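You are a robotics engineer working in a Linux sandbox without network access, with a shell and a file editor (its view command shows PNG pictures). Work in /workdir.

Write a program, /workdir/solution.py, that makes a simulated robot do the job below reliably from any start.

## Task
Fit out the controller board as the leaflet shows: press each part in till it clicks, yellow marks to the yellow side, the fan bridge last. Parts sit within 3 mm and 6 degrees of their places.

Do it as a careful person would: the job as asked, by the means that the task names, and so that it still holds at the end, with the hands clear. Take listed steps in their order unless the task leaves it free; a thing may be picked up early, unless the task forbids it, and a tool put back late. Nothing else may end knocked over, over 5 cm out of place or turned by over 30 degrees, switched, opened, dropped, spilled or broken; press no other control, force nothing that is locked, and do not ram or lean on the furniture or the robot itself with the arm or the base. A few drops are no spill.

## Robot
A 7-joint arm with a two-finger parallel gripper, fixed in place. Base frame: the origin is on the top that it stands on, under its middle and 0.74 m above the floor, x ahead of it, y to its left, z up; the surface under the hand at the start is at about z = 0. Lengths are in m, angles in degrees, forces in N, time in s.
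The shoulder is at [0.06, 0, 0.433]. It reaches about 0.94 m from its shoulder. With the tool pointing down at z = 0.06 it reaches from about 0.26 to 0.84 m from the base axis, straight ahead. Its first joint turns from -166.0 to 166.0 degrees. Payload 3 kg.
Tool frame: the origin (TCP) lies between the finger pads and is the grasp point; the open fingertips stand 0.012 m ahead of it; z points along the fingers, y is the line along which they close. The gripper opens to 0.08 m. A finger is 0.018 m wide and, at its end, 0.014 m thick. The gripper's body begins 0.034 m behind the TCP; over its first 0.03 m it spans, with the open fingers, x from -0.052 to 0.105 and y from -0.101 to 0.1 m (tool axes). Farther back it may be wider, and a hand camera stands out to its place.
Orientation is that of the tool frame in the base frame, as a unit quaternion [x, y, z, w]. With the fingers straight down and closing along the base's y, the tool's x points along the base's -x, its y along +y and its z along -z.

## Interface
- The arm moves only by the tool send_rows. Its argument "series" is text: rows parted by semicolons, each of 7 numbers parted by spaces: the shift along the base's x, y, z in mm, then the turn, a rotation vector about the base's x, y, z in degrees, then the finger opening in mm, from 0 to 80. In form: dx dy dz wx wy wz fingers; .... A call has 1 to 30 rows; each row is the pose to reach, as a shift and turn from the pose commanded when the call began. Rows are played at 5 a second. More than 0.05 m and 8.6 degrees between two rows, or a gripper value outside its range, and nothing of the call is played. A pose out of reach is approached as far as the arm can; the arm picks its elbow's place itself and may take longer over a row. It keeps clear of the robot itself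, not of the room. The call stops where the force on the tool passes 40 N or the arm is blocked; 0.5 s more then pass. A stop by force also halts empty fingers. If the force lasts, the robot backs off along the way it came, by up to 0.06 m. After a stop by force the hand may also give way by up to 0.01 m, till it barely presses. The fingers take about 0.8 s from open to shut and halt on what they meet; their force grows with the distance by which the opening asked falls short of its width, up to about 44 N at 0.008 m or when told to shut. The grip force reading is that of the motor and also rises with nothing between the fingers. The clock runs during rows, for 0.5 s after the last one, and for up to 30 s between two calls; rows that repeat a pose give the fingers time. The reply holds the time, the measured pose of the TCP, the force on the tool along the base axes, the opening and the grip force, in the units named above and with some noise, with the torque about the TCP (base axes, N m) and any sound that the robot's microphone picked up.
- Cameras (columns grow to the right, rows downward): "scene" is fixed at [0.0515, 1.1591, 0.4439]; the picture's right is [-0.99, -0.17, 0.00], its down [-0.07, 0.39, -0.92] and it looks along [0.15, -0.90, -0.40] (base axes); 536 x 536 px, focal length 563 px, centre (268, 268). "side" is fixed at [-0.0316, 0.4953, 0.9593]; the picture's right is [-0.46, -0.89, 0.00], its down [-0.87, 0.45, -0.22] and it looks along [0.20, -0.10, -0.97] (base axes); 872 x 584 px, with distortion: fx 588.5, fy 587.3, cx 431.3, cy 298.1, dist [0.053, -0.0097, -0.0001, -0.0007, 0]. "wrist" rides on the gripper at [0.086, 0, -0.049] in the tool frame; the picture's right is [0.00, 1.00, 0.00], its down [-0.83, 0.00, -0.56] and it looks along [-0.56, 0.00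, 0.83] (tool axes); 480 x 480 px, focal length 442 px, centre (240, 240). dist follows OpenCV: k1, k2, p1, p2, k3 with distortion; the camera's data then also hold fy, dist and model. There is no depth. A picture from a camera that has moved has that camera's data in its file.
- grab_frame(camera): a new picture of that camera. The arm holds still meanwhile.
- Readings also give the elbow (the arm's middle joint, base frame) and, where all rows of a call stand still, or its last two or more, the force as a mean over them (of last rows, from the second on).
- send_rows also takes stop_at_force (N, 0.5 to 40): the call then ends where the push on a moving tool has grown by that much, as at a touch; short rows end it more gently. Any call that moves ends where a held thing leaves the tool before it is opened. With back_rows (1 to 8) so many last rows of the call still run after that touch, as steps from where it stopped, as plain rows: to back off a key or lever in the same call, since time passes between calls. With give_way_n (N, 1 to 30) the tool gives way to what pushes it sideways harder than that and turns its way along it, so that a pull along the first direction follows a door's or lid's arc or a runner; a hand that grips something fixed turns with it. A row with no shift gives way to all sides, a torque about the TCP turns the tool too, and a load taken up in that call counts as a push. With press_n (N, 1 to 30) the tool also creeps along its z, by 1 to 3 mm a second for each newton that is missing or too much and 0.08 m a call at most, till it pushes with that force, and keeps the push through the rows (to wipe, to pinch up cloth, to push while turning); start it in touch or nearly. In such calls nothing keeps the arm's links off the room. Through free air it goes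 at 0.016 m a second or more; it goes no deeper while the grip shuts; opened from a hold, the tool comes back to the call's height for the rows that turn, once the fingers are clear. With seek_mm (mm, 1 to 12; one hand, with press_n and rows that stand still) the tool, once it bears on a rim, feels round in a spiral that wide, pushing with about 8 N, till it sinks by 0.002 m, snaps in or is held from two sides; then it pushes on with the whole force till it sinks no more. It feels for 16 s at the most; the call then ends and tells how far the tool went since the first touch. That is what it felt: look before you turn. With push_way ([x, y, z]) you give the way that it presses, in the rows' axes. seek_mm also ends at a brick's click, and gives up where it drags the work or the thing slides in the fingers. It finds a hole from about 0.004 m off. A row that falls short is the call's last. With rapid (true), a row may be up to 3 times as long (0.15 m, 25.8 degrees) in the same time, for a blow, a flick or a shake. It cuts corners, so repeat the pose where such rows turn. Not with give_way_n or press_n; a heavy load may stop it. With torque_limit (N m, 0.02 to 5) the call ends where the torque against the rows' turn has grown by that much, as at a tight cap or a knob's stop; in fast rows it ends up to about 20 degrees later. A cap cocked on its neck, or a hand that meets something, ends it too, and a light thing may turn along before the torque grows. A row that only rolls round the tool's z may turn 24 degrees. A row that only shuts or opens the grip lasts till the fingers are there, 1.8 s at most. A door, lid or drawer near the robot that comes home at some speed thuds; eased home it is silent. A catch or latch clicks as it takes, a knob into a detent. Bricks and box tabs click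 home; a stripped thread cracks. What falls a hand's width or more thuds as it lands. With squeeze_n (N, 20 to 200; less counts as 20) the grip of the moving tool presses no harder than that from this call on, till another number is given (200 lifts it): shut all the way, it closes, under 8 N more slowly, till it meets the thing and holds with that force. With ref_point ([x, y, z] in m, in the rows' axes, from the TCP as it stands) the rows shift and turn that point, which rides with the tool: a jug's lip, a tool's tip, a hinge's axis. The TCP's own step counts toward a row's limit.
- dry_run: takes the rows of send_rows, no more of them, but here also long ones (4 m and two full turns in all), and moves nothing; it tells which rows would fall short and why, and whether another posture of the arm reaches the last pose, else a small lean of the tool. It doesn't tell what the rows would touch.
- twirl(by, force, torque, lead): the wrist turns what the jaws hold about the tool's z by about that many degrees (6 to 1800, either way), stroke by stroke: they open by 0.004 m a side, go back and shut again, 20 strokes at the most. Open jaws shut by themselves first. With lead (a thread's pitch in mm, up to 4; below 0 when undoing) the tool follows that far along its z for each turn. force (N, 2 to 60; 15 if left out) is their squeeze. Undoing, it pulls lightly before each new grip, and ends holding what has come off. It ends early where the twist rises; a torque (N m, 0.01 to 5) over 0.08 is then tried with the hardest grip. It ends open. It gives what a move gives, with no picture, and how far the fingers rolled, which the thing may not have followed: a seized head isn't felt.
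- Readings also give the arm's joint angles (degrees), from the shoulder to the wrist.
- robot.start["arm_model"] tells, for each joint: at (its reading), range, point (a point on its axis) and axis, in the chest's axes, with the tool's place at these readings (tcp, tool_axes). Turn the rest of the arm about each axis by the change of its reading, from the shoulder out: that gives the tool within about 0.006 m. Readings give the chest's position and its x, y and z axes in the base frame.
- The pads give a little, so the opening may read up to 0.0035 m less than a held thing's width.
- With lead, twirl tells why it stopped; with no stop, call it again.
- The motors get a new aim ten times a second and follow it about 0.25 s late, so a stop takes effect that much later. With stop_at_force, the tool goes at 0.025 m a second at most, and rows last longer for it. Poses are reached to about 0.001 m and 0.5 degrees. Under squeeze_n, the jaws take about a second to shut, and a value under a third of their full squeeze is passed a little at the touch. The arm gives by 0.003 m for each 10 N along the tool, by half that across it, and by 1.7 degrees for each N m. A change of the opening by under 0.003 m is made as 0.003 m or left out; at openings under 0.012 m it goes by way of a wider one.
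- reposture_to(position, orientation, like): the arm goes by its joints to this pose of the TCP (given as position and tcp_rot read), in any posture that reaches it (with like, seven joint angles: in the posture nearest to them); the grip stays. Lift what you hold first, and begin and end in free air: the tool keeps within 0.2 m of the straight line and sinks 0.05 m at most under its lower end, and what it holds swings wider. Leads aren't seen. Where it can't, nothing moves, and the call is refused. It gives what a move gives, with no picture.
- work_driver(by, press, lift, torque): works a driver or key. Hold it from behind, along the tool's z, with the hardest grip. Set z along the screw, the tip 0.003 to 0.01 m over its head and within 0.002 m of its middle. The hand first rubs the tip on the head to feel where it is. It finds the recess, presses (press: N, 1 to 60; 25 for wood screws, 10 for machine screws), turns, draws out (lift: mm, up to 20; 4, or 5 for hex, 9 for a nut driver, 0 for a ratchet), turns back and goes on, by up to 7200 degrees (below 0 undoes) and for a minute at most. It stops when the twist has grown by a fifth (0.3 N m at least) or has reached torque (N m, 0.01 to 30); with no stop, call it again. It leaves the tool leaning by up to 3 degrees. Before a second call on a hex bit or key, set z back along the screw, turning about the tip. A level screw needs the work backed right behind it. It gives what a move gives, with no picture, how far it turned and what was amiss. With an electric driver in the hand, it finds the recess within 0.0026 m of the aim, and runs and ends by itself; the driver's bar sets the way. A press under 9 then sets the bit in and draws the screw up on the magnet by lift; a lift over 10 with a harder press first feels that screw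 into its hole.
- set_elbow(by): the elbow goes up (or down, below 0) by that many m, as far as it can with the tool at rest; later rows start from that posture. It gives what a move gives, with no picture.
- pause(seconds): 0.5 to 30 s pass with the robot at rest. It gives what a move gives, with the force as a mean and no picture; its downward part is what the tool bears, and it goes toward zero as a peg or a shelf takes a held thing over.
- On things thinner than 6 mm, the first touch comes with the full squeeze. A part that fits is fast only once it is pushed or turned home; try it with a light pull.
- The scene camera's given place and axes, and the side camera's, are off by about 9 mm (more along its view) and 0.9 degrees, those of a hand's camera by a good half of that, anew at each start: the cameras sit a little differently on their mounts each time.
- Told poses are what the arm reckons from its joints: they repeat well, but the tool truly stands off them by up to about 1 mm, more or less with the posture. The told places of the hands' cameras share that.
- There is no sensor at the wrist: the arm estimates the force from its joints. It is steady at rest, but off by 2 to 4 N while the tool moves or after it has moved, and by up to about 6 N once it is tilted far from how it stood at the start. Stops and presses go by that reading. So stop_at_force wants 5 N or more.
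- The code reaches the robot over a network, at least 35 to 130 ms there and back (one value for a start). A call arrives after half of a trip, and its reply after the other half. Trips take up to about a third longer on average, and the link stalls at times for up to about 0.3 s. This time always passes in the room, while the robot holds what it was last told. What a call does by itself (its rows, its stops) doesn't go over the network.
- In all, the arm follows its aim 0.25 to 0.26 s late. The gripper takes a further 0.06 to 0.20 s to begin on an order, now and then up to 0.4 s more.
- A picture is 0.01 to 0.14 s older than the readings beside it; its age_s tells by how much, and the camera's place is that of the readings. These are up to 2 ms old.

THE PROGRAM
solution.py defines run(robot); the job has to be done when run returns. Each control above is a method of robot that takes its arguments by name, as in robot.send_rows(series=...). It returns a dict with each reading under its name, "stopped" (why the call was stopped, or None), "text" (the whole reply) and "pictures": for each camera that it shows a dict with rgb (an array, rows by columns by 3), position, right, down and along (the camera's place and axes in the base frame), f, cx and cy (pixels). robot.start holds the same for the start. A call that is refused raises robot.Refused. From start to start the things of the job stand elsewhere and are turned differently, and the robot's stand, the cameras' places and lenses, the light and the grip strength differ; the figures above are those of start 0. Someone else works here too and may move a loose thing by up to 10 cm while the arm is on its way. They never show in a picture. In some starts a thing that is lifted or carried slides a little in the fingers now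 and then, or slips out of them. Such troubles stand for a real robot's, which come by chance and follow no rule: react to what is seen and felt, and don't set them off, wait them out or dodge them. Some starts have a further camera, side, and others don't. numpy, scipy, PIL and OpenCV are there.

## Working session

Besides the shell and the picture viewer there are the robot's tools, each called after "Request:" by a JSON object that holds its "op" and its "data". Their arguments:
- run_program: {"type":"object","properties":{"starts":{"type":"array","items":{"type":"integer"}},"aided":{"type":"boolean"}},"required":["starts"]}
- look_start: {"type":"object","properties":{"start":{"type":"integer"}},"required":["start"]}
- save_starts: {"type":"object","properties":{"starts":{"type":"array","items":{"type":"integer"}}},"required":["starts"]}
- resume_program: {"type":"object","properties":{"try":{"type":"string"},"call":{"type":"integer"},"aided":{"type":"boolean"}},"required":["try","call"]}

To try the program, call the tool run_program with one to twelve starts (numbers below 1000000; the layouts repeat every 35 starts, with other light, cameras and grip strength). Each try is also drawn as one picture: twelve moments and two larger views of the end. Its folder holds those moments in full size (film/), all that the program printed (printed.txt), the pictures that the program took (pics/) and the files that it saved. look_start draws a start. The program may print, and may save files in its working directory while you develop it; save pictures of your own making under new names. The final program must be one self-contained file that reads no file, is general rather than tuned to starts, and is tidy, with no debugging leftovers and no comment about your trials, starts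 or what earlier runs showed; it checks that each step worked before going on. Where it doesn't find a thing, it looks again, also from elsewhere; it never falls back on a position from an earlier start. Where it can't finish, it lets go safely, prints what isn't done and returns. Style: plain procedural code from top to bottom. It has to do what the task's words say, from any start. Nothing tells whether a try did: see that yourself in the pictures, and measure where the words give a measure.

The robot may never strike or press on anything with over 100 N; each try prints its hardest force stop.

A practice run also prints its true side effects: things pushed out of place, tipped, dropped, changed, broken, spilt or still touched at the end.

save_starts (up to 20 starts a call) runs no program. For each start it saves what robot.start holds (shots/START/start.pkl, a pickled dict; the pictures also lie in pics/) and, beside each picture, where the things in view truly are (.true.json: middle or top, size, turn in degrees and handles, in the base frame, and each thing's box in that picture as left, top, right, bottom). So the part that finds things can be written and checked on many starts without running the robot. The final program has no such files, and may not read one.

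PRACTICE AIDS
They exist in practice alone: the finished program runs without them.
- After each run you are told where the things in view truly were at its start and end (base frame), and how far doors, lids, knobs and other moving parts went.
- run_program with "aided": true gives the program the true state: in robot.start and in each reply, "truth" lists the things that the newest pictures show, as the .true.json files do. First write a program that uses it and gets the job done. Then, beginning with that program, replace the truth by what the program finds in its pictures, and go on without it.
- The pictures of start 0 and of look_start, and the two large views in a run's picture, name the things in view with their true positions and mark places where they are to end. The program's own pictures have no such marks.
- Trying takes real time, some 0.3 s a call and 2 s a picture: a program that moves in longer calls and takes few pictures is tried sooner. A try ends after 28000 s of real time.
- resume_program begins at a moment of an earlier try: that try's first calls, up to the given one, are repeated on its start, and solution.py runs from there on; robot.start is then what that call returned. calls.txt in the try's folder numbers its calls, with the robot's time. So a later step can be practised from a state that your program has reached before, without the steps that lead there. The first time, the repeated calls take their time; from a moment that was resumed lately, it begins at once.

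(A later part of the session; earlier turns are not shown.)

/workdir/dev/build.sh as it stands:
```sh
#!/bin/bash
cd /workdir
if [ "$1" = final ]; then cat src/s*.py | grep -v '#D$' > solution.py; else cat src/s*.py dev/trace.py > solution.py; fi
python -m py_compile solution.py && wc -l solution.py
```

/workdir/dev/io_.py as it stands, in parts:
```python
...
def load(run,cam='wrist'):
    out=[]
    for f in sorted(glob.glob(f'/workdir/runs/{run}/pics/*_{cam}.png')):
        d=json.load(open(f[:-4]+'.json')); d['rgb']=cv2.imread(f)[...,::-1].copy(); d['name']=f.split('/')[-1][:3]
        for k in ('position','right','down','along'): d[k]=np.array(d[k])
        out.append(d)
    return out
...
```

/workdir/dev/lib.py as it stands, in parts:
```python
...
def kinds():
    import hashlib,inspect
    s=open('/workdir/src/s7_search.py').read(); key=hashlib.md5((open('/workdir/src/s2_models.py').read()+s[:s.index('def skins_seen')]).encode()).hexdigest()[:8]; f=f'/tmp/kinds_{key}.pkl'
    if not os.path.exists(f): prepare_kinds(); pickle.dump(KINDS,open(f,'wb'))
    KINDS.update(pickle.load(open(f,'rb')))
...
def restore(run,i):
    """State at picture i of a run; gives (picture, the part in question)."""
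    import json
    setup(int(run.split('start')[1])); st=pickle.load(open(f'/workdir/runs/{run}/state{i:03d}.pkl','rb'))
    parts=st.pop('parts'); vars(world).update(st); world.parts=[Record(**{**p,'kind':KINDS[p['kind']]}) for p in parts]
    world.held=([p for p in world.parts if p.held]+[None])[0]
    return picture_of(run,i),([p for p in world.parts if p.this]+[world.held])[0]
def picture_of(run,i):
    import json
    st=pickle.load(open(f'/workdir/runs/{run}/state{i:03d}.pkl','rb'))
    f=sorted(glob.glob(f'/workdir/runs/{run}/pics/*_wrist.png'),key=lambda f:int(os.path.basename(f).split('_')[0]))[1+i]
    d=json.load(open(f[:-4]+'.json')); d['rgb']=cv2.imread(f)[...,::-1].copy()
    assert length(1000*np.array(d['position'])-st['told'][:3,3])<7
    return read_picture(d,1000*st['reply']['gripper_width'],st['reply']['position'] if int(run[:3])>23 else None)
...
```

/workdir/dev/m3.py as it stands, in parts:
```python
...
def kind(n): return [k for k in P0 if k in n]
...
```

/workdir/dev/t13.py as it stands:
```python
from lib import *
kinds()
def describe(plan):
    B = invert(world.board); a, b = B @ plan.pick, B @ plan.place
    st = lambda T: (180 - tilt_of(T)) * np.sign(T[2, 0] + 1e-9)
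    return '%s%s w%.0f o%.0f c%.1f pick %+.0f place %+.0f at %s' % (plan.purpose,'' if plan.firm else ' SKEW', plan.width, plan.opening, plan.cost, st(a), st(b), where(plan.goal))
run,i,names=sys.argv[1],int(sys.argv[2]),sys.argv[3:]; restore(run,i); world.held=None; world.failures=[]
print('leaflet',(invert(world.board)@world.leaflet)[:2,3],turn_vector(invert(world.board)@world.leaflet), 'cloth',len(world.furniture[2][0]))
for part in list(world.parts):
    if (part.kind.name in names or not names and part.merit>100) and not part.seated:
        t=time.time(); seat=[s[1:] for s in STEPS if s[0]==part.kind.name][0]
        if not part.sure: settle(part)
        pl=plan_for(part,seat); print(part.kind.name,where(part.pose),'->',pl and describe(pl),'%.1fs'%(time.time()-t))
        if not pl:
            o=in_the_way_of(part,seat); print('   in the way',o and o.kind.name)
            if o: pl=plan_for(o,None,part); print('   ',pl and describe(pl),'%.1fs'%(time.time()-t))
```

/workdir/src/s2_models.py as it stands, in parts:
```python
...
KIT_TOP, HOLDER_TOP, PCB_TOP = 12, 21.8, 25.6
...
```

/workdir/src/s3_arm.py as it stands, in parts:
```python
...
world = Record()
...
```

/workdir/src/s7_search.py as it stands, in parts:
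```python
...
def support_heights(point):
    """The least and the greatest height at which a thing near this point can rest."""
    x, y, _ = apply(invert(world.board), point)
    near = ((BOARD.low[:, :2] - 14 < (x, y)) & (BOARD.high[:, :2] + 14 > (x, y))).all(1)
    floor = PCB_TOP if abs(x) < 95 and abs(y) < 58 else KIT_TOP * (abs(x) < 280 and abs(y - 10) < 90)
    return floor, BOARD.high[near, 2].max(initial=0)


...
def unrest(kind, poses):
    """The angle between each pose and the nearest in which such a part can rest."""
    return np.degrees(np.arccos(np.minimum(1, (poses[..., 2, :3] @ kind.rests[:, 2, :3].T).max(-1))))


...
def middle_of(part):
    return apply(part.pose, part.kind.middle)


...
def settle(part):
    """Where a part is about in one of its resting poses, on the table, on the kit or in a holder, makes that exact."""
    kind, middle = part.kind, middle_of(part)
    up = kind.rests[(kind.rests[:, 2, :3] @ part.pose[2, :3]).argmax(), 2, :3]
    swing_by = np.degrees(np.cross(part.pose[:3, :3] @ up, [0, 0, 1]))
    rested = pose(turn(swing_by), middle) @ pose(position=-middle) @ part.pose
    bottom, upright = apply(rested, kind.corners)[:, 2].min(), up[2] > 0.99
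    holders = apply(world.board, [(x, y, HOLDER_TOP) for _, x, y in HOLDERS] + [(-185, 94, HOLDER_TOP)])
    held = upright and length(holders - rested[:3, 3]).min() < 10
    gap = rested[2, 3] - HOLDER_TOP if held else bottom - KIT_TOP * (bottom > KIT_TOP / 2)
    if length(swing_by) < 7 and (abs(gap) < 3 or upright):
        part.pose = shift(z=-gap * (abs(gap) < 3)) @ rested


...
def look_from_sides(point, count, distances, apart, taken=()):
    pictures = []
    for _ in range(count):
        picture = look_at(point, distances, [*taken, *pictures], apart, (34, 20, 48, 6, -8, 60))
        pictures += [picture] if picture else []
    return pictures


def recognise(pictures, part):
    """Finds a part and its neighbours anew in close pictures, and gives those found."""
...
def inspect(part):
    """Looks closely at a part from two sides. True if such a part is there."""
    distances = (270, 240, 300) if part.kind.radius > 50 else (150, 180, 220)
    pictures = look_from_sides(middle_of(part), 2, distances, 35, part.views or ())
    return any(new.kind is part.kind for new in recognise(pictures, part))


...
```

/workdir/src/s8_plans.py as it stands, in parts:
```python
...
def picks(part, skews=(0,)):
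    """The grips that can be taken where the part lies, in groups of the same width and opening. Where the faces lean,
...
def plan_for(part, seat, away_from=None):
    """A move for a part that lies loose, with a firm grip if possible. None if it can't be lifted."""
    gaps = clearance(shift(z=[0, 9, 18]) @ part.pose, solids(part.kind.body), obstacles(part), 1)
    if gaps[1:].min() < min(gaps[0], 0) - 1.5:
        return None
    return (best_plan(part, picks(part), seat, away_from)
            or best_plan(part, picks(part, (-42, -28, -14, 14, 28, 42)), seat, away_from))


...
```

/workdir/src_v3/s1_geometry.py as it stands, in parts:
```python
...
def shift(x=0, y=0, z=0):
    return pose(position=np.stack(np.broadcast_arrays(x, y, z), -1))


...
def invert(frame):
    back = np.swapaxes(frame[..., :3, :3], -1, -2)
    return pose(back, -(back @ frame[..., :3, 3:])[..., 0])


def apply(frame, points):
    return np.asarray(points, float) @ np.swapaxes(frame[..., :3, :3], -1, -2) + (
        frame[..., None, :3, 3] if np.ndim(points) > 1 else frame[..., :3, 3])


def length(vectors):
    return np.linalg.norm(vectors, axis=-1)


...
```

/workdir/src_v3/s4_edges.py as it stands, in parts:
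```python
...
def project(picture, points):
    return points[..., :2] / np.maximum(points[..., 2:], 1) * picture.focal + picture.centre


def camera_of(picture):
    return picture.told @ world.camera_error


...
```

```bash
cd /workdir; export OMP_NUM_THREADS=1 OPENBLAS_NUM_THREADS=1; python - <<'E'
def sub(f,a,b):
    s=open('src/'+f).read(); assert s.count(a)==1,(f,a,s.count(a)); open('src/'+f,'w').write(s.replace(a,b))
sub('s8_plans.py',"picks(part, (-42, -28, -14, 14, 28, 42))","picks(part, np.r_[-49:0:7, 7:50:7])")
E
python dev/t13.py 034_start54 43 "red driver"; cat dev/t19.py; cat > dev/t32.py <<'E'
from lib import *
kinds()
run=sys.argv[1]
for i in map(int,sys.argv[2:]):
    p,_=restore(run,i); q=picture_of(run,i-1)
    st=pickle.load(open(f'/workdir/runs/{run}/state{i:03d}.pkl','rb'))
    part=min([x for x in world.parts if not x.seated],key=lambda x:length(project(p,apply(invert(camera_of(p)),middle_of(x)))-240))
    print(i,part.kind.name); recognise([q,p],part)
E
python dev/t32.py 034_start55 75 77 91 99; python dev/t32.py 034_start57 57
```

```text
leaflet [-30.02 160.7 ] [ 0. -0.  5.] cloth 1
red driver (-315.7 72.0 7.3) tilt 94 -> lay SKEW w29 o39 c23.4 pick +25 place +25 at (-258.0 -81.0 19.9) tilt 94 8.1s
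"""inspection pairs against truth: t19.py RUNPREFIX... [-v] ; or RUN:N"""
from lib import *
import multiprocessing as mp
kinds(); V='-v' in sys.argv
def note(*a):
    if V: print(*a)
import lib; lib.note=note
def pairs(run):
    S=dict(states(run)); out=[]
    for n in sorted(S):
        if n<11 or S[n]['caller']!='look_at' or S[n-1]['caller']!='look_at' or not S[n]['truth'] or (out and out[-1][1]==n-1): continue
        a,b=S[n-1]['told'],S[n]['told']; M=[np.eye(3)-np.outer(t[:3,2],t[:3,2]) for t in (a,b)]
        if a[:3,2]@b[:3,2]>0.97: continue
        pt=np.linalg.solve(M[0]+M[1],M[0]@a[:3,3]+M[1]@b[:3,3])
        if length(M[0]@(pt-a[:3,3]))<2.5 and length(pt-a[:3,3])<230 and length(pt-b[:3,3])<230: out.append((run,n,pt))
    return out
def one(job):
    run,n,pt=job; p,_=restore(run,n); P=[picture_of(run,n-1),p]; t0=time.time()
    me=[q for q in world.parts if length(middle_of(q)-pt)<4 and not q.seated]
    if not me: return run,n,[],0
    lib.RANDOM=np.random.default_rng(n+int(os.environ.get('SEED',0))); found=recognise(P,me[0]); res=[]; used=[]
    for t in world.truth:
        k=[k for k in KINDS.values() if all(w in t['name'] for w in k.name.split())]
        if not k or k[0].radius>50: continue
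        k=k[0]; c=1000*np.array(t['centre'])
        if length(c-pt)>30 or k.name not in wanted_kinds() or any(q.seated and length(middle_of(q)-c)<5 for q in world.parts): continue
        f=[q for q in found if length(middle_of(q)-c)<9]
        if not f: res.append(('miss',short(k),t['tilt'])); continue
        f=f[0]; used.append(f); e=length(middle_of(f)-c); dt=tilt_of(f.pose)-t['tilt']
        yaw=np.degrees(np.arctan2(f.pose[1,0],f.pose[0,0])); dy=(yaw-t['yaw']+180)%360-180 if k.keyed else (yaw-t['yaw']+90)%180-90
        if abs(f.pose[2,0])>0.8: dy=0
        st='kind' if f.kind is not k else 'unsure' if not f.sure else 'bad' if e>2.8 or abs(dt)>5 or abs(dy)>6 else 'ok'
        res.append((st,short(k),t['tilt'],short(f.kind),round(e,1),round(dt),round(dy)))
    for f in found:
        if f not in used and f.sure and not any(all(w in t['name'] for w in f.kind.name.split()) and length(1000*np.array(t['centre'])-middle_of(f))<9 for t in world.truth): res.append(('false',short(f.kind)))
    if V: sheet([crop(q,f.kind.model,f.pose,size=300) for f in found for q in P]+[cv2.resize(bgr(q),(300,300)) for q in P],4)
    return run,n,res,time.time()-t0
if __name__=='__main__':
    jobs=[]
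    for a in sys.argv[1:]:
        if ':' in a: jobs+=[j for j in pairs(a.split(':')[0]) if j[1]==int(a.split(':')[1])]
        elif a[0]!='-': jobs+=[j for r in runs(a) for j in pairs(r)]
    R=list(map(one,jobs)) if V else mp.Pool(2).map(one,jobs)
    import collections
    for run,n,res,t in R:
        b=[' '.join(map(str,r)) for r in res if r[0]!='ok' or V]
        if b: print('%s:%d'%(run,n),'; '.join(b))
    print(collections.Counter(r[0] for x in R for r in x[2]),'%.1fs each'%np.mean([x[3] for x in R]))
75 memory stick
  seen memory stick (260.6 -25.5 21.2) tilt 0 merit 164.0 0.22 
77 memory stick
  seen memory stick (262.8 -25.5 16.9) tilt 0 merit 263.0 0.21 UNSURE
91 memory stick
  seen memory stick (260.2 -25.8 21.2) tilt 0 merit 158.0 0.24 
99 memory stick
  seen memory stick (260.3 -25.5 21.2) tilt 0 merit 168.0 0.23 
57 red fuse
  seen red fuse (-70.1 5.6 38.1) tilt 180 merit 67.0 0.23 
```

```bash
cd /workdir; export OMP_NUM_THREADS=1 OPENBLAS_NUM_THREADS=1; time timeout 560 python dev/t19.py 034_start5[0-7] 2>&1 | tail -20; dev/build.sh
```

```text
034_start50:40 bad rdr 0 rdr 3.3 0 0
034_start54:83 bad bfu 0 bfu 6.0 68 0
034_start55:77 unsure mst 0 mst 1.2 0 1
034_start57:61 miss rfu 180
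Counter({'ok': 174, 'bad': 2, 'unsure': 1, 'miss': 1}) 2.3s each
1876 solution.py
real	3m37.074s
user	6m47.563s
sys	0m12.398s
```

```bash
cd /workdir; export OMP_NUM_THREADS=1 OPENBLAS_NUM_THREADS=1; for s in 1 2 3; do SEED=$s python dev/t19.py 034_start54:83 -v | head -3; done; python dev/t19.py 034_start50:40 -v;  python dev/t19.py 034_start54:83 -v; grep -h 'seen.*p83' runs/034_start54/log.txt;  grep -h 'seen.*p40' runs/034_start50/log.txt
```

```text
  seen blue fuse (-154.5 5.5 24.5) tilt 0 merit 67.0 0.22 
034_start54:83 bad bfu 0 bfu 3.2 0 1
Counter({'bad': 1}) 1.8s each
  seen blue fuse (-154.5 5.5 24.6) tilt 0 merit 66.0 0.22 
034_start54:83 bad bfu 0 bfu 3.2 0 2
Counter({'bad': 1}) 1.6s each
  seen blue fuse (-160.4 5.4 26.6) tilt 67 merit 65.0 0.28 
034_start54:83 bad bfu 0 bfu 4.3 67 0
Counter({'bad': 1}) 1.7s each
  seen plug (237.6 61.4 21.3) tilt 90 merit 461.0 0.3 
  seen red driver (270.6 49.7 20.7) tilt 0 merit 250.0 0.32 
034_start50:40 bad rdr 0 rdr 3.3 0 0
Counter({'bad': 1}) 4.2s each
  seen blue fuse (-160.4 5.4 28.7) tilt 68 merit 68.0 0.27 
034_start54:83 bad bfu 0 bfu 6.0 68 0
Counter({'bad': 1}) 2.0s each
  seen blue fuse (-154.6 5.5 21.3) tilt 0 merit 69.0 0.21  [p83 t75]
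  seen plug (237.7 61.6 18.2) tilt 90 merit 488.0 0.33  [p40 t34]
  seen red driver (270.4 49.3 17.7) tilt 0 merit 270.0 0.29  [p40 t36]
```

View /workdir/pics/a.png

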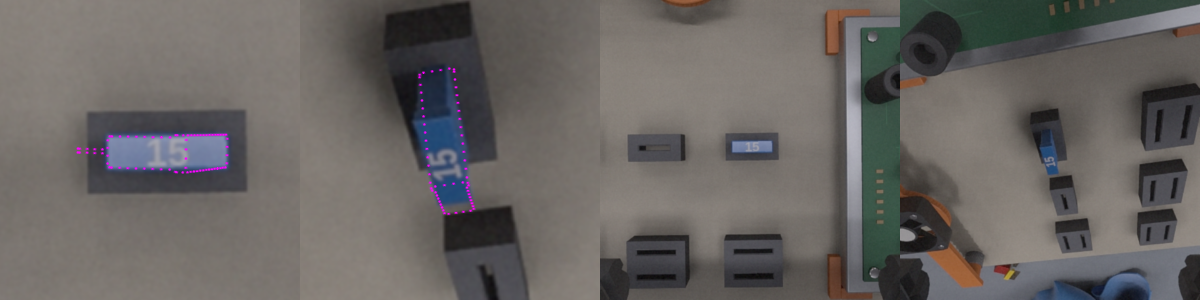

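```bash
cd /workdir; export OMP_NUM_THREADS=1 OPENBLAS_NUM_THREADS=1; python - <<'E'
def sub(f,a,b):
    s=open('src/'+f).read(); assert s.count(a)==1,(f,a,s.count(a)); open('src/'+f,'w').write(s.replace(a,b))
sub('s7_search.py',"""    if length(swing_by) < 7 and (abs(gap) < 3 or upright):
        part.pose = shift(z=-gap * (abs(gap) < 3)) @ rested
""","""    supported = -4.5 < gap < (4.5 if held or support_heights(middle)[1] <= KIT_TOP + 1 else 3)
    if length(swing_by) < 7 and (supported or upright):
        part.pose = shift(z=-gap * supported) @ rested
""")
sub('s7_search.py',"""    \"\"\"Looks closely at a part from two sides. True if such a part is there.\"\"\"
    distances = (270, 240, 300) if part.kind.radius > 50 else (150, 180, 220)
    pictures = look_from_sides(middle_of(part), 2, distances, 35, part.views or ())
    return any(new.kind is part.kind for new in recognise(pictures, part))
""","""    \"\"\"Looks closely at a part from two sides, and from a third if it seems to lean. True if such a part is there.\"\"\"
    point, distances = middle_of(part), (270, 240, 300) if part.kind.radius > 50 else (150, 180, 220)
    pictures = look_from_sides(point, 2, distances, 35, part.views or ())
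    found = [new for new in recognise(pictures, part) if new.kind is part.kind]
    leaning = [new for new in found if new.sure and unrest(new.kind, new.pose) > 4]
    if leaning:
        pictures += look_from_sides(point, 1, distances, 35, pictures)
        found = [new for new in recognise(pictures, leaning[0]) if new.kind is part.kind]
    return bool(found)
""")
E
python dev/t19.py 034_start50:40 -v; SEED=1 python dev/t19.py 034_start54:83 -v; dev/build.sh
```

```text
  seen plug (237.6 61.4 18.2) tilt 90 merit 461.0 0.3 
  seen red driver (270.6 49.7 17.7) tilt 0 merit 250.0 0.32 
034_start50:40 ok rdr 0 rdr 1.3 0 0
Counter({'ok': 1}) 4.1s each
  seen blue fuse (-154.5 5.5 21.3) tilt 0 merit 67.0 0.22 
034_start54:83 ok bfu 0 bfu 0.6 0 1
Counter({'ok': 1}) 1.8s each
1882 solution.py
```

Request:
{"op": "run_program", "data": {"starts": [59,60,62,63,65,66,68,69,48,89,90,78], "aided": true}}

```text
start 59: the program ran to its end; ended at 1313 s after 785 calls; force stops 0; side effects: none; picture: runs/035_start59/film.png
truly, at the start (base frame, m): blue stepper driver middle [0.658, 0.374, 0.011], turned 138.0 degrees; blue stepper driver middle [0.385, 0.211, 0.011], turned 39.0 degrees; blue stepper driver middle [0.501, 0.303, 0.019], turned -43.0 degrees; red stepper driver middle [0.478, 0.277, 0.019], turned -46.0 degrees; red blade fuse middle [0.632, 0.092, 0.003], turned -84.0 degrees; blue blade fuse middle [0.507, 0.027, 0.015], turned -32.0 degrees; grey relay middle [0.307, -0.13, 0.02], turned 86.0 degrees; silver radio module middle [0.351, -0.052, 0.02], turned 54.0 degrees; green terminal plug middle [0.249, -0.125, 0.007], turned -84.0 degrees; green terminal plug middle [0.408, -0.035, 0.019], turned 109.0 degrees; purple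 memory stick middle [0.264, -0.04, 0.031], turned -135.0 degrees; orange fan bridge middle [0.664, 0.191, 0.03], turned -135.0 degrees; controller board middle [0.467, 0.127, 0.029], turned -135.0 degrees; controller kit board middle [0.474, 0.12, 0.011], turned -135.0 degrees
truly, at the end (base frame, m): blue stepper driver middle [0.476, 0.091, 0.04], turned -135.0 degrees; blue stepper driver middle [0.504, 0.119, 0.04], turned -135.0 degrees; blue stepper driver middle [0.533, 0.148, 0.04], turned -135.0 degrees; red stepper driver middle [0.448, 0.063, 0.04], turned -135.0 degrees; red blade fuse middle [0.512, 0.183, 0.038], turned -135.0 degrees; blue blade fuse middle [0.482, 0.153, 0.038], turned -135.0 degrees; grey relay middle [0.448, 0.122, 0.043], turned 45.0 degrees; silver radio module middle [0.412, 0.087, 0.037], turned -135.0 degrees; green terminal plug middle [0.483, 0.208, 0.038], turned -135.0 degrees; green terminal plug middle [0.452, 0.177, 0.038], turned -135.0 degrees; purple memory stick middle [0.397, 0.125, 0.044], turned -135.0 degrees; orange fan bridge middle [0.49, 0.105, 0.054], turned -135.0 degrees; controller board middle [0.468, 0.128, 0.029], turned -135.0 degrees; controller kit board middle [0.474, 0.12, 0.011], turned -135.0 degrees; leaflet middle [0.642, -0.109, 0.133], turned -141.0 degrees; blue cloth middle [0.798, 0.425, 0.023], its own corners [[0.761, 0.496, 0.001], [0.686, 0.411, 0.007], [0.877, 0.394, 0.001], [0.831, 0.479, 0.018]], 21% lying open
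All parts are fitted.

start 60: the program ran to its end; ended at 1428 s after 846 calls; force stops 0; side effects: none; picture: runs/035_start60/film.png
truly, at the start (base frame, m): blue stepper driver middle [0.757, -0.232, 0.011], turned 95.0 degrees; blue stepper driver middle [0.285, -0.217, 0.019], turned 0.0 degrees; blue stepper driver middle [0.706, -0.142, 0.019], turned -63.0 degrees; red stepper driver middle [0.63, -0.153, 0.019], turned 32.0 degrees; red blade fuse middle [0.538, -0.388, 0.003], turned 131.0 degrees; blue blade fuse middle [0.544, -0.276, 0.015], turned -85.0 degrees; grey relay middle [0.1, -0.289, 0.008], turned 22.0 degrees; silver radio module middle [0.264, -0.299, 0.02], turned -176.0 degrees; green terminal plug middle [0.208, -0.276, 0.019], turned 74.0 degrees; green terminal plug middle [0.166, -0.186, 0.019], turned -15.0 degrees; purple memory stick middle [0.158, -0.215, 0.031], turned -180.0 degrees; orange fan bridge middle [0.605, -0.334, 0.03], turned -180.0 degrees; leaflet middle [0.357, -0.531, 0.133], turned -177.0 degrees; controller board middle [0.42, -0.24, 0.029], turned -180.0 degrees; controller kit board middle [0.42, -0.25, 0.011], turned -180.0 degrees
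truly, at the end (base frame, m): blue stepper driver middle [0.401, -0.272, 0.04], turned 180.0 degrees; blue stepper driver middle [0.441, -0.272, 0.04], turned 180.0 degrees; blue stepper driver middle [0.481, -0.272, 0.04], turned 180.0 degrees; red stepper driver middle [0.361, -0.272, 0.04], turned 180.0 degrees; red blade fuse middle [0.491, -0.232, 0.038], turned 180.0 degrees; blue blade fuse middle [0.449, -0.232, 0.038], turned 180.0 degrees; grey relay middle [0.403, -0.23, 0.043], turned -180.0 degrees; silver radio module middle [0.353, -0.23, 0.037], turned -180.0 degrees; green terminal plug middle [0.445, -0.194, 0.038], turned -180.0 degrees; green terminal plug middle [0.489, -0.194, 0.038], turned -180.0 degrees; purple memory stick middle [0.369, -0.192, 0.044], turned -180.0 degrees; orange fan bridge middle [0.421, -0.272, 0.054], turned 0.0 degrees; controller board middle [0.421, -0.24, 0.029], turned 180.0 degrees; controller kit board middle [0.42, -0.25, 0.011], turned -180.0 degrees; leaflet middle [0.357, -0.531, 0.133], turned -177.0 degrees; blue cloth middle [0.865, -0.264, 0.023], its own corners [[0.888, -0.187, 0.001], [0.776, -0.194, 0.007], [0.899, -0.341, 0.001], [0.926, -0.248, 0.018]], 21% lying open
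All parts are fitted.

start 62: the program ran to its end; ended at 1218 s after 770 calls; force stops 0; side effects: none; picture: runs/035_start62/film.png
truly, at the start (base frame, m): blue stepper driver middle [0.134, 0.721, 0.011], turned -95.0 degrees; blue stepper driver middle [0.254, 0.767, 0.019], turned -51.0 degrees; blue stepper driver middle [0.123, 0.456, 0.01], turned -146.0 degrees; red stepper driver middle [0.104, 0.618, 0.008], turned -151.0 degrees; red blade fuse middle [0.381, 0.592, 0.003], turned -2.0 degrees; blue blade fuse middle [0.357, 0.475, 0.015], turned 68.0 degrees; grey relay middle [0.293, 0.156, 0.012], turned 172.0 degrees; silver radio module middle [0.336, 0.226, 0.02], turned 173.0 degrees; green terminal plug middle [0.31, 0.322, 0.019], turned 128.0 degrees; green terminal plug middle [0.266, 0.125, 0.007], turned 178.0 degrees; purple memory stick middle [0.215, 0.208, 0.031], turned -90.0 degrees; orange fan bridge middle [0.334, 0.655, 0.03], turned -90.0 degrees; controller board middle [0.24, 0.47, 0.029], turned -90.0 degrees; controller kit board middle [0.25, 0.47, 0.011], turned -90.0 degrees
truly, at the end (base frame, m): blue stepper driver middle [0.272, 0.451, 0.04], turned -90.0 degrees; blue stepper driver middle [0.272, 0.491, 0.04], turned -90.0 degrees; blue stepper driver middle [0.272, 0.531, 0.04], turned -90.0 degrees; red stepper driver middle [0.272, 0.411, 0.04], turned -90.0 degrees; red blade fuse middle [0.232, 0.542, 0.038], turned -90.0 degrees; blue blade fuse middle [0.232, 0.5, 0.038], turned 90.0 degrees; grey relay middle [0.23, 0.453, 0.043], turned 90.0 degrees; silver radio module middle [0.23, 0.403, 0.037], turned -90.0 degrees; green terminal plug middle [0.194, 0.539,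 0.038], turned -90.0 degrees; green terminal plug middle [0.194, 0.495, 0.038], turned -90.0 degrees; purple memory stick middle [0.192, 0.419, 0.044], turned -90.0 degrees; orange fan bridge middle [0.272, 0.471, 0.054], turned 90.0 degrees; controller board middle [0.24, 0.471, 0.029], turned -90.0 degrees; controller kit board middle [0.25, 0.471, 0.011], turned -90.0 degrees; leaflet middle [0.525, 0.512, 0.133], turned -88.0 degrees
All parts are fitted.

start 63: the program ran to its end; ended at 1410 s after 899 calls; force stops 0; side effects: none; picture: runs/035_start63/film.png
truly, at the start (base frame, m): blue stepper driver middle [0.105, 0.757, 0.019], turned -146.0 degrees; blue stepper driver middle [0.105, 0.71, 0.019], turned 156.0 degrees; blue stepper driver middle [0.08, 0.331, 0.01], turned -112.0 degrees; red stepper driver middle [0.081, 0.577, 0.011], turned 154.0 degrees; red blade fuse middle [0.236, 0.728, 0.015], turned -3.0 degrees; blue blade fuse middle [0.334, 0.618, 0.003], turned -45.0 degrees; grey relay middle [0.263, 0.239, 0.02], turned -139.0 degrees; silver radio module middle [0.236, 0.342, 0.02], turned -66.0 degrees; green terminal plug middle [0.209, 0.232, 0.019], turned -53.0 degrees; green terminal plug middle [0.159, 0.345, 0.019], turned -115.0 degrees; purple memory stick middle [0.165, 0.258, 0.031], turned -90.0 degrees; orange fan bridge middle [0.284, 0.705, 0.03], turned -90.0 degrees; leaflet middle [0.477, 0.429, 0.133], turned -87.0 degrees; controller board middle [0.19, 0.52, 0.029], turned -90.0 degrees; controller kit board middle [0.2, 0.52, 0.011], turned -90.0 degrees
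truly, at the end (base frame, m): blue stepper driver middle [0.222, 0.501, 0.04], turned -90.0 degrees; blue stepper driver middle [0.222, 0.541, 0.04], turned -90.0 degrees; blue stepper driver middle [0.222, 0.581, 0.04], turned -90.0 degrees; red stepper driver middle [0.222, 0.461, 0.04], turned -90.0 degrees; red blade fuse middle [0.182, 0.592, 0.038], turned 90.0 degrees; blue blade fuse middle [0.182, 0.55, 0.038], turned 90.0 degrees; grey relay middle [0.18, 0.503, 0.043], turned -90.0 degrees; silver radio module middle [0.18, 0.453, 0.037], turned -90.0 degrees; green terminal plug middle [0.144, 0.545, 0.038], turned -90.0 degrees; green terminal plug middle [0.144, 0.589, 0.038], turned -90.0 degrees; purple memory stick middle [0.142, 0.469, 0.044], turned -90.0 degrees; orange fan bridge middle [0.222, 0.521, 0.054], turned -90.0 degrees; controller board middle [0.19, 0.521, 0.029], turned -90.0 degrees; controller kit board middle [0.2, 0.521, 0.011], turned -90.0 degrees; leaflet middle [0.477, 0.429, 0.133], turned -87.0 degrees
All parts are fitted.

start 65: the program ran to its end; ended at 1447 s after 873 calls; force stops 0; side effects: none; picture: runs/035_start65/film.png
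truly, at the start (base frame, m): blue stepper driver middle [0.617, 0.528, 0.008], turned -89.0 degrees; blue stepper driver middle [0.71, 0.469, 0.007], turned -39.0 degrees; blue stepper driver middle [0.47, 0.356, 0.013], turned -161.0 degrees; red stepper driver middle [0.521, 0.421, 0.011], turned -119.0 degrees; red blade fuse middle [0.653, 0.315, 0.015], turned -95.0 degrees; blue blade fuse middle [0.64, 0.179, 0.003], turned 43.0 degrees; grey relay middle [0.412, 0.027, 0.02], turned -55.0 degrees; silver radio module middle [0.398, 0.077, 0.02], turned -44.0 degrees; green terminal plug middle [0.343, -0.02, 0.019], turned -97.0 degrees; green terminal plug middle [0.283, -0.032, 0.007], turned 13.0 degrees; purple memory stick middle [0.299, 0.066, 0.031], turned -135.0 degrees; orange fan bridge middle [0.699, 0.298, 0.03], turned -135.0 degrees; controller board middle [0.502, 0.233, 0.029], turned -135.0 degrees; controller kit board middle [0.509, 0.226, 0.011], turned -135.0 degrees; leaflet middle [0.731, 0.038, 0.133], turned -130.0 degrees
truly, at the end (base frame, m): blue stepper driver middle [0.568, 0.254, 0.04], turned -135.0 degrees; blue stepper driver middle [0.54, 0.226, 0.04], turned -135.0 degrees; blue stepper driver middle [0.512, 0.197, 0.04], turned -135.0 degrees; red stepper driver middle [0.483, 0.169, 0.04], turned -135.0 degrees; red blade fuse middle [0.547, 0.289, 0.038], turned -135.0 degrees; blue blade fuse middle [0.517, 0.26, 0.038], turned 45.0 degrees; grey relay middle [0.483, 0.228, 0.043], turned 45.0 degrees; silver radio module middle [0.448, 0.193, 0.037], turned -135.0 degrees; green terminal plug middle [0.519, 0.315, 0.038], turned -135.0 degrees; green terminal plug middle [0.488, 0.284, 0.038], turned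 -135.0 degrees; purple memory stick middle [0.432, 0.231, 0.044], turned -135.0 degrees; orange fan bridge middle [0.526, 0.211, 0.054], turned 45.0 degrees; controller board middle [0.503, 0.234, 0.029], turned -135.0 degrees; controller kit board middle [0.51, 0.226, 0.011], turned -135.0 degrees; leaflet middle [0.731, 0.038, 0.133], turned -130.0 degrees; blue cloth middle [0.833, 0.531, 0.023], its own corners [[0.796, 0.602, 0.001], [0.721, 0.517, 0.007], [0.912, 0.5, 0.001], [0.866, 0.585, 0.018]], 21% lying open
All parts are fitted.

start 66: the program ran to its end; ended at 4572 s after 2492 calls; force stops 5, the hardest at 55 N; side effects: none; picture: runs/035_start66/film.png
truly, at the start (base frame, m): blue stepper driver middle [0.714, 0.411, 0.019], turned -33.0 degrees; blue stepper driver middle [0.432, 0.328, 0.008], turned 137.0 degrees; blue stepper driver middle [0.625, 0.516, 0.008], turned 119.0 degrees; red stepper driver middle [0.646, 0.507, 0.019], turned -49.0 degrees; red blade fuse middle [0.651, 0.375, 0.025], turned -135.0 degrees; blue blade fuse middle [0.582, 0.177, 0.015], turned -119.0 degrees; grey relay middle [0.38, 0.082, 0.03], turned -43.0 degrees; silver radio module middle [0.399, 0.028, 0.02], turned 98.0 degrees; green terminal plug middle [0.318, -0.002, 0.019], turned -10.0 degrees; green terminal plug middle [0.375, 0.149, 0.019], turned 58.0 degrees; purple memory stick middle [0.299, 0.066, 0.031], turned -135.0 degrees; orange fan bridge middle [0.699, 0.298, 0.03], turned -135.0 degrees; leaflet middle [0.664, 0.005, 0.133], turned -141.0 degrees; controller board middle [0.502, 0.233, 0.029], turned -135.0 degrees; controller kit board middle [0.509, 0.226, 0.011], turned -135.0 degrees
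truly, at the end (base frame, m): blue stepper driver middle [0.514, 0.19, 0.044], turned 118.0 degrees; blue stepper driver middle [0.536, 0.206, 0.043], turned 140.0 degrees; blue stepper driver middle [0.574, 0.204, 0.049], turned -148.0 degrees; red stepper driver middle [0.473, 0.168, 0.05], turned -141.0 degrees; red blade fuse middle [0.562, 0.243, 0.047], turned 29.0 degrees; blue blade fuse middle [0.527, 0.221, 0.048], turned -149.0 degrees; grey relay middle [0.352, 0.08, 0.048], turned -57.0 degrees; silver radio module middle [0.444, 0.173, 0.051], turned -150.0 degrees; green terminal plug middle [0.302, 0.028, 0.01], turned 177.0 degrees; green terminal plug middle [0.321, 0.036, 0.043], turned 75.0 degrees; purple memory stick middle [0.619, 0.466, 0.004], turned -132.0 degrees; orange fan bridge middle [0.52, 0.223, 0.052], turned -139.0 degrees; controller board middle [0.506, 0.199, 0.04], turned -149.0 degrees; controller kit board middle [0.511, 0.19, 0.022], turned -149.0 degrees; leaflet middle [0.665, 0.001, 0.133], turned -142.0 degrees; blue cloth middle [0.833, 0.531, 0.023], its own corners [[0.796, 0.602, 0.001], [0.721, 0.517, 0.007], [0.912, 0.5, 0.001], [0.866, 0.585, 0.018]], 21% lying open
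FAILED relay
FAILED memory stick
FAILED plug
FAILED plug
FAILED fan bridge
All parts are fitted.

start 68: the program ran to its end; ended at 1248 s after 789 calls; force stops 0; side effects: none; picture: runs/035_start68/film.png
truly, at the start (base frame, m): blue stepper driver middle [0.135, 0.675, 0.027], turned 89.0 degrees; blue stepper driver middle [0.163, 0.812, 0.019], turned 18.0 degrees; blue stepper driver middle [0.101, 0.67, 0.019], turned 52.0 degrees; red stepper driver middle [0.125, 0.81, 0.019], turned 101.0 degrees; red blade fuse middle [0.333, 0.716, 0.003], turned -19.0 degrees; blue blade fuse middle [0.33, 0.439, 0.01], turned -116.0 degrees; grey relay middle [0.256, 0.258, 0.02], turned -103.0 degrees; silver radio module middle [0.282, 0.304, 0.02], turned 178.0 degrees; green terminal plug middle [0.28, 0.369, 0.019], turned 140.0 degrees; green terminal plug middle [0.218, 0.335, 0.019], turned -25.0 degrees; purple memory stick middle [0.165, 0.258, 0.031], turned -90.0 degrees; orange fan bridge middle [0.284, 0.705, 0.03], turned -90.0 degrees; leaflet middle [0.47, 0.471, 0.133], turned -90.0 degrees; controller board middle [0.19, 0.52, 0.029], turned -90.0 degrees; controller kit board middle [0.2, 0.52, 0.011], turned -90.0 degrees
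truly, at the end (base frame, m): blue stepper driver middle [0.222, 0.541, 0.04], turned -90.0 degrees; blue stepper driver middle [0.222, 0.581, 0.04], turned -90.0 degrees; blue stepper driver middle [0.222, 0.501, 0.04], turned -90.0 degrees; red stepper driver middle [0.222, 0.461, 0.04], turned -90.0 degrees; red blade fuse middle [0.182, 0.592, 0.038], turned -90.0 degrees; blue blade fuse middle [0.182, 0.55, 0.038], turned 89.0 degrees; grey relay middle [0.18, 0.503, 0.043], turned -90.0 degrees; silver radio module middle [0.18, 0.453, 0.037], turned -90.0 degrees; green terminal plug middle [0.144, 0.589, 0.038], turned -90.0 degrees; green terminal plug middle [0.144, 0.545, 0.038], turned -90.0 degrees; purple memory stick middle [0.142, 0.469, 0.044], turned -90.0 degrees; orange fan bridge middle [0.222, 0.521, 0.054], turned -90.0 degrees; controller board middle [0.19, 0.521, 0.029], turned -90.0 degrees; controller kit board middle [0.2, 0.521, 0.011], turned -90.0 degrees; leaflet middle [0.47, 0.471, 0.133], turned -90.0 degrees
All parts are fitted.

start 69: the program ran to its end; ended at 1371 s after 791 calls; force stops 0; side effects: none; picture: runs/035_start69/film.png
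truly, at the start (base frame, m): blue stepper driver middle [0.588, 0.456, 0.019], turned 74.0 degrees; blue stepper driver middle [0.641, 0.546, 0.01], turned 162.0 degrees; blue stepper driver middle [0.61, 0.383, 0.019], turned 86.0 degrees; red stepper driver middle [0.535, 0.403, 0.019], turned 92.0 degrees; red blade fuse middle [0.522, 0.121, 0.015], turned -115.0 degrees; blue blade fuse middle [0.683, 0.358, 0.015], turned 56.0 degrees; grey relay middle [0.284, 0.094, 0.02], turned 52.0 degrees; silver radio module middle [0.351, 0.021, 0.02], turned 124.0 degrees; green terminal plug middle [0.435, 0.006, 0.019], turned 76.0 degrees; green terminal plug middle [0.303, -0.015, 0.007], turned 26.0 degrees; purple memory stick middle [0.299, 0.066, 0.031], turned -135.0 degrees; orange fan bridge middle [0.699, 0.298, 0.03], turned -135.0 degrees; controller board middle [0.502, 0.233, 0.029], turned -135.0 degrees; controller kit board middle [0.509, 0.226, 0.011], turned -135.0 degrees
truly, at the end (base frame, m): blue stepper driver middle [0.512, 0.197, 0.04], turned -135.0 degrees; blue stepper driver middle [0.568, 0.254, 0.04], turned -135.0 degrees; blue stepper driver middle [0.54, 0.225, 0.04], turned -135.0 degrees; red stepper driver middle [0.483, 0.169, 0.04], turned -135.0 degrees; red blade fuse middle [0.547, 0.289, 0.038], turned 45.0 degrees; blue blade fuse middle [0.517, 0.26, 0.038], turned -135.0 degrees; grey relay middle [0.483, 0.228, 0.043], turned 45.0 degrees; silver radio module middle [0.448, 0.193, 0.037], turned -135.0 degrees; green terminal plug middle [0.488, 0.284, 0.038], turned -135.0 degrees; green terminal plug middle [0.519, 0.315, 0.038], turned -135.0 degrees; purple memory stick middle [0.433, 0.231, 0.044],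 turned -135.0 degrees; orange fan bridge middle [0.526, 0.211, 0.054], turned 45.0 degrees; controller board middle [0.503, 0.234, 0.029], turned -135.0 degrees; controller kit board middle [0.51, 0.226, 0.011], turned -135.0 degrees; leaflet middle [0.681, 0.003, 0.133], turned -136.0 degrees
All parts are fitted.

start 48: the program ran to its end; ended at 1237 s after 752 calls; force stops 0; side effects: none; picture: runs/035_start48/film.png
truly, at the start (base frame, m): blue stepper driver middle [0.252, 0.798, 0.01], turned -143.0 degrees; blue stepper driver middle [0.146, 0.601, 0.019], turned 69.0 degrees; blue stepper driver middle [0.143, 0.644, 0.019], turned -4.0 degrees; red stepper driver middle [0.261, 0.784, 0.011], turned 7.0 degrees; red blade fuse middle [0.379, 0.442, 0.003], turned -81.0 degrees; blue blade fuse middle [0.363, 0.52, 0.013], turned 51.0 degrees; grey relay middle [0.26, 0.213, 0.02], turned 174.0 degrees; silver radio module middle [0.321, 0.236, 0.02], turned -153.0 degrees; green terminal plug middle [0.272, 0.3, 0.019], turned -43.0 degrees; green terminal plug middle [0.308, 0.282, 0.019], turned -177.0 degrees; purple memory stick middle [0.215, 0.208, 0.031], turned -90.0 degrees; orange fan bridge middle [0.334, 0.655, 0.03], turned -90.0 degrees; controller board middle [0.24, 0.47, 0.029], turned -90.0 degrees; controller kit board middle [0.25, 0.47, 0.011], turned -90.0 degrees; leaflet middle [0.532, 0.398, 0.133], turned -85.0 degrees
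truly, at the end (base frame, m): blue stepper driver middle [0.272, 0.491, 0.04], turned -90.0 degrees; blue stepper driver middle [0.272, 0.451, 0.04], turned -90.0 degrees; blue stepper driver middle [0.272, 0.531, 0.04], turned -90.0 degrees; red stepper driver middle [0.272, 0.411, 0.04], turned -90.0 degrees; red blade fuse middle [0.232, 0.541, 0.038], turned 90.0 degrees; blue blade fuse middle [0.232, 0.5, 0.038], turned -91.0 degrees; grey relay middle [0.23, 0.453, 0.043], turned -90.0 degrees; silver radio module middle [0.23, 0.403, 0.037], turned -90.0 degrees; green terminal plug middle [0.194, 0.495, 0.038], turned -90.0 degrees; green terminal plug middle [0.194, 0.539, 0.038], turned -90.0 degrees; purple memory stick middle [0.192, 0.419, 0.044], turned -90.0 degrees; orange fan bridge middle [0.272, 0.471, 0.054], turned 90.0 degrees; controller board middle [0.24, 0.471, 0.029], turned -90.0 degrees; controller kit board middle [0.25, 0.47, 0.011], turned -90.0 degrees; leaflet middle [0.532, 0.398, 0.133], turned -85.0 degrees
All parts are fitted.

start 89: the program ran to its end; ended at 1301 s after 784 calls; force stops 1, the hardest at 40 N; side effects: none; picture: runs/035_start89/film.png
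truly, at the start (base frame, m): blue stepper driver middle [0.152, 0.726, 0.019], turned -120.0 degrees; blue stepper driver middle [0.098, 0.503, 0.008], turned -97.0 degrees; blue stepper driver middle [0.224, 0.703, 0.019], turned 71.0 degrees; red stepper driver middle [0.316, 0.783, 0.008], turned -124.0 degrees; red blade fuse middle [0.346, 0.53, 0.015], turned 65.0 degrees; blue blade fuse middle [0.245, 0.625, 0.025], turned -90.0 degrees; grey relay middle [0.316, 0.185, 0.02], turned -103.0 degrees; silver radio module middle [0.245, 0.26, 0.024], turned -90.0 degrees; green terminal plug middle [0.311, 0.31, 0.019], turned 69.0 degrees; green terminal plug middle [0.264, 0.181, 0.019], turned 82.0 degrees; purple memory stick middle [0.215, 0.208, 0.031], turned -90.0 degrees; orange fan bridge middle [0.334, 0.655, 0.03], turned -90.0 degrees; controller board middle [0.24, 0.47, 0.029], turned -90.0 degrees; controller kit board middle [0.25, 0.47, 0.011], turned -90.0 degrees; leaflet middle [0.497, 0.512, 0.133], turned -85.0 degrees
truly, at the end (base frame, m): blue stepper driver middle [0.273, 0.451, 0.04], turned -90.0 degrees; blue stepper driver middle [0.273, 0.531, 0.04], turned -90.0 degrees; blue stepper driver middle [0.273, 0.491, 0.04], turned -90.0 degrees; red stepper driver middle [0.272, 0.411, 0.04], turned -90.0 degrees; red blade fuse middle [0.233, 0.541, 0.038], turned 90.0 degrees; blue blade fuse middle [0.233, 0.499, 0.038], turned -90.0 degrees; grey relay middle [0.231, 0.453, 0.043], turned 90.0 degrees; silver radio module middle [0.23, 0.403, 0.037], turned -90.0 degrees; green terminal plug middle [0.195, 0.539, 0.038], turned -90.0 degrees; green terminal plug middle [0.195, 0.495, 0.038], turned -89.0 degrees; purple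 memory stick middle [0.193, 0.419, 0.044], turned -90.0 degrees; orange fan bridge middle [0.273, 0.471, 0.054], turned -90.0 degrees; controller board middle [0.241, 0.471, 0.029], turned -90.0 degrees; controller kit board middle [0.25, 0.47, 0.011], turned -90.0 degrees; leaflet middle [0.497, 0.512, 0.133], turned -85.0 degrees
All parts are fitted.

start 90: the program ran to its end; ended at 1363 s after 830 calls; force stops 1, the hardest at 40 N; side effects: none; picture: runs/035_start90/film.png
truly, at the start (base frame, m): blue stepper driver middle [0.055, 0.631, 0.008], turned -58.0 degrees; blue stepper driver middle [0.163, 0.561, 0.019], turned -148.0 degrees; blue stepper driver middle [0.067, 0.525, 0.01], turned -120.0 degrees; red stepper driver middle [0.097, 0.729, 0.011], turned -161.0 degrees; red blade fuse middle [0.224, 0.569, 0.015], turned -127.0 degrees; blue blade fuse middle [0.233, 0.288, 0.015], turned -66.0 degrees; grey relay middle [0.301, 0.263, 0.02], turned -74.0 degrees; silver radio module middle [0.195, 0.21, 0.024], turned -90.0 degrees; green terminal plug middle [0.287, 0.167, 0.019], turned -13.0 degrees; green terminal plug middle [0.243, 0.175, 0.019], turned -177.0 degrees; purple memory stick middle [0.165, 0.158, 0.031], turned -90.0 degrees; orange fan bridge middle [0.284, 0.605, 0.03], turned -90.0 degrees; leaflet middle [0.482, 0.324, 0.133], turned -82.0 degrees; controller board middle [0.19, 0.42, 0.029], turned -90.0 degrees; controller kit board middle [0.2, 0.42, 0.011], turned -90.0 degrees
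truly, at the end (base frame, m): blue stepper driver middle [0.222, 0.481, 0.04], turned -90.0 degrees; blue stepper driver middle [0.222, 0.401, 0.04], turned -90.0 degrees; blue stepper driver middle [0.222, 0.441, 0.04], turned -90.0 degrees; red stepper driver middle [0.222, 0.361, 0.04], turned -90.0 degrees; red blade fuse middle [0.182, 0.491, 0.038], turned -90.0 degrees; blue blade fuse middle [0.182, 0.449, 0.038], turned 90.0 degrees; grey relay middle [0.18, 0.403, 0.043], turned -90.0 degrees; silver radio module middle [0.18, 0.353, 0.037], turned -90.0 degrees; green terminal plug middle [0.144, 0.489, 0.038], turned -90.0 degrees; green terminal plug middle [0.144, 0.445, 0.038], turned -90.0 degrees; purple memory stick middle [0.142, 0.369, 0.044], turned -90.0 degrees; orange fan bridge middle [0.222, 0.421, 0.054], turned 90.0 degrees; controller board middle [0.19, 0.421, 0.029], turned -90.0 degrees; controller kit board middle [0.2, 0.42, 0.011], turned -90.0 degrees; leaflet middle [0.482, 0.324, 0.133], turned -82.0 degrees; blue cloth middle [0.214, 0.865, 0.023], its own corners [[0.137, 0.888, 0.001], [0.144, 0.776, 0.007], [0.291, 0.899, 0.001], [0.198, 0.926, 0.018]], 21% lying open
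All parts are fitted.

start 78: the program ran to its end; ended at 1515 s after 902 calls; force stops 0; side effects: none; picture: runs/035_start78/film.png
truly, at the start (base frame, m): blue stepper driver middle [0.108, 0.726, 0.019], turned 57.0 degrees; blue stepper driver middle [0.044, 0.591, 0.008], turned -103.0 degrees; blue stepper driver middle [0.085, 0.685, 0.011], turned -90.0 degrees; red stepper driver middle [0.23, 0.755, 0.019], turned 148.0 degrees; red blade fuse middle [0.333, 0.568, 0.003], turned 28.0 degrees; blue blade fuse middle [0.333, 0.702, 0.003], turned 157.0 degrees; grey relay middle [0.255, 0.322, 0.02], turned -159.0 degrees; silver radio module middle [0.235, 0.251, 0.02], turned 34.0 degrees; green terminal plug middle [0.293, 0.309, 0.019], turned 126.0 degrees; green terminal plug middle [0.253, 0.369, 0.019], turned -150.0 degrees; purple memory stick middle [0.165, 0.258, 0.031], turned -90.0 degrees; orange fan bridge middle [0.284, 0.705, 0.03], turned -90.0 degrees; controller board middle [0.19, 0.52, 0.029], turned -90.0 degrees; controller kit board middle [0.2, 0.52, 0.011], turned -90.0 degrees
truly, at the end (base frame, m): blue stepper driver middle [0.222, 0.541, 0.04], turned -90.0 degrees; blue stepper driver middle [0.222, 0.581, 0.04], turned -90.0 degrees; blue stepper driver middle [0.222, 0.501, 0.04], turned -90.0 degrees; red stepper driver middle [0.222, 0.461, 0.04], turned -90.0 degrees; red blade fuse middle [0.182, 0.591, 0.038], turned -90.0 degrees; blue blade fuse middle [0.182, 0.549, 0.038], turned -90.0 degrees; grey relay middle [0.18, 0.503, 0.043], turned -89.0 degrees; silver radio module middle [0.18, 0.453, 0.037], turned -90.0 degrees; green terminal plug middle [0.144, 0.589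, 0.039], turned -90.0 degrees; green terminal plug middle [0.144, 0.545, 0.039], turned -90.0 degrees; purple memory stick middle [0.142, 0.469, 0.044], turned -90.0 degrees; orange fan bridge middle [0.222, 0.521, 0.054], turned 90.0 degrees; controller board middle [0.19, 0.521, 0.029], turned -90.0 degrees; controller kit board middle [0.2, 0.521, 0.011], turned -90.0 degrees; leaflet middle [0.471, 0.538, 0.133], turned -89.0 degrees; blue cloth middle [0.213, 0.965, 0.023], its own corners [[0.137, 0.988, 0.001], [0.144, 0.876, 0.007], [0.291, 0.999, 0.001], [0.198, 1.026, 0.018]], 21% lying open
All parts are fitted.
```

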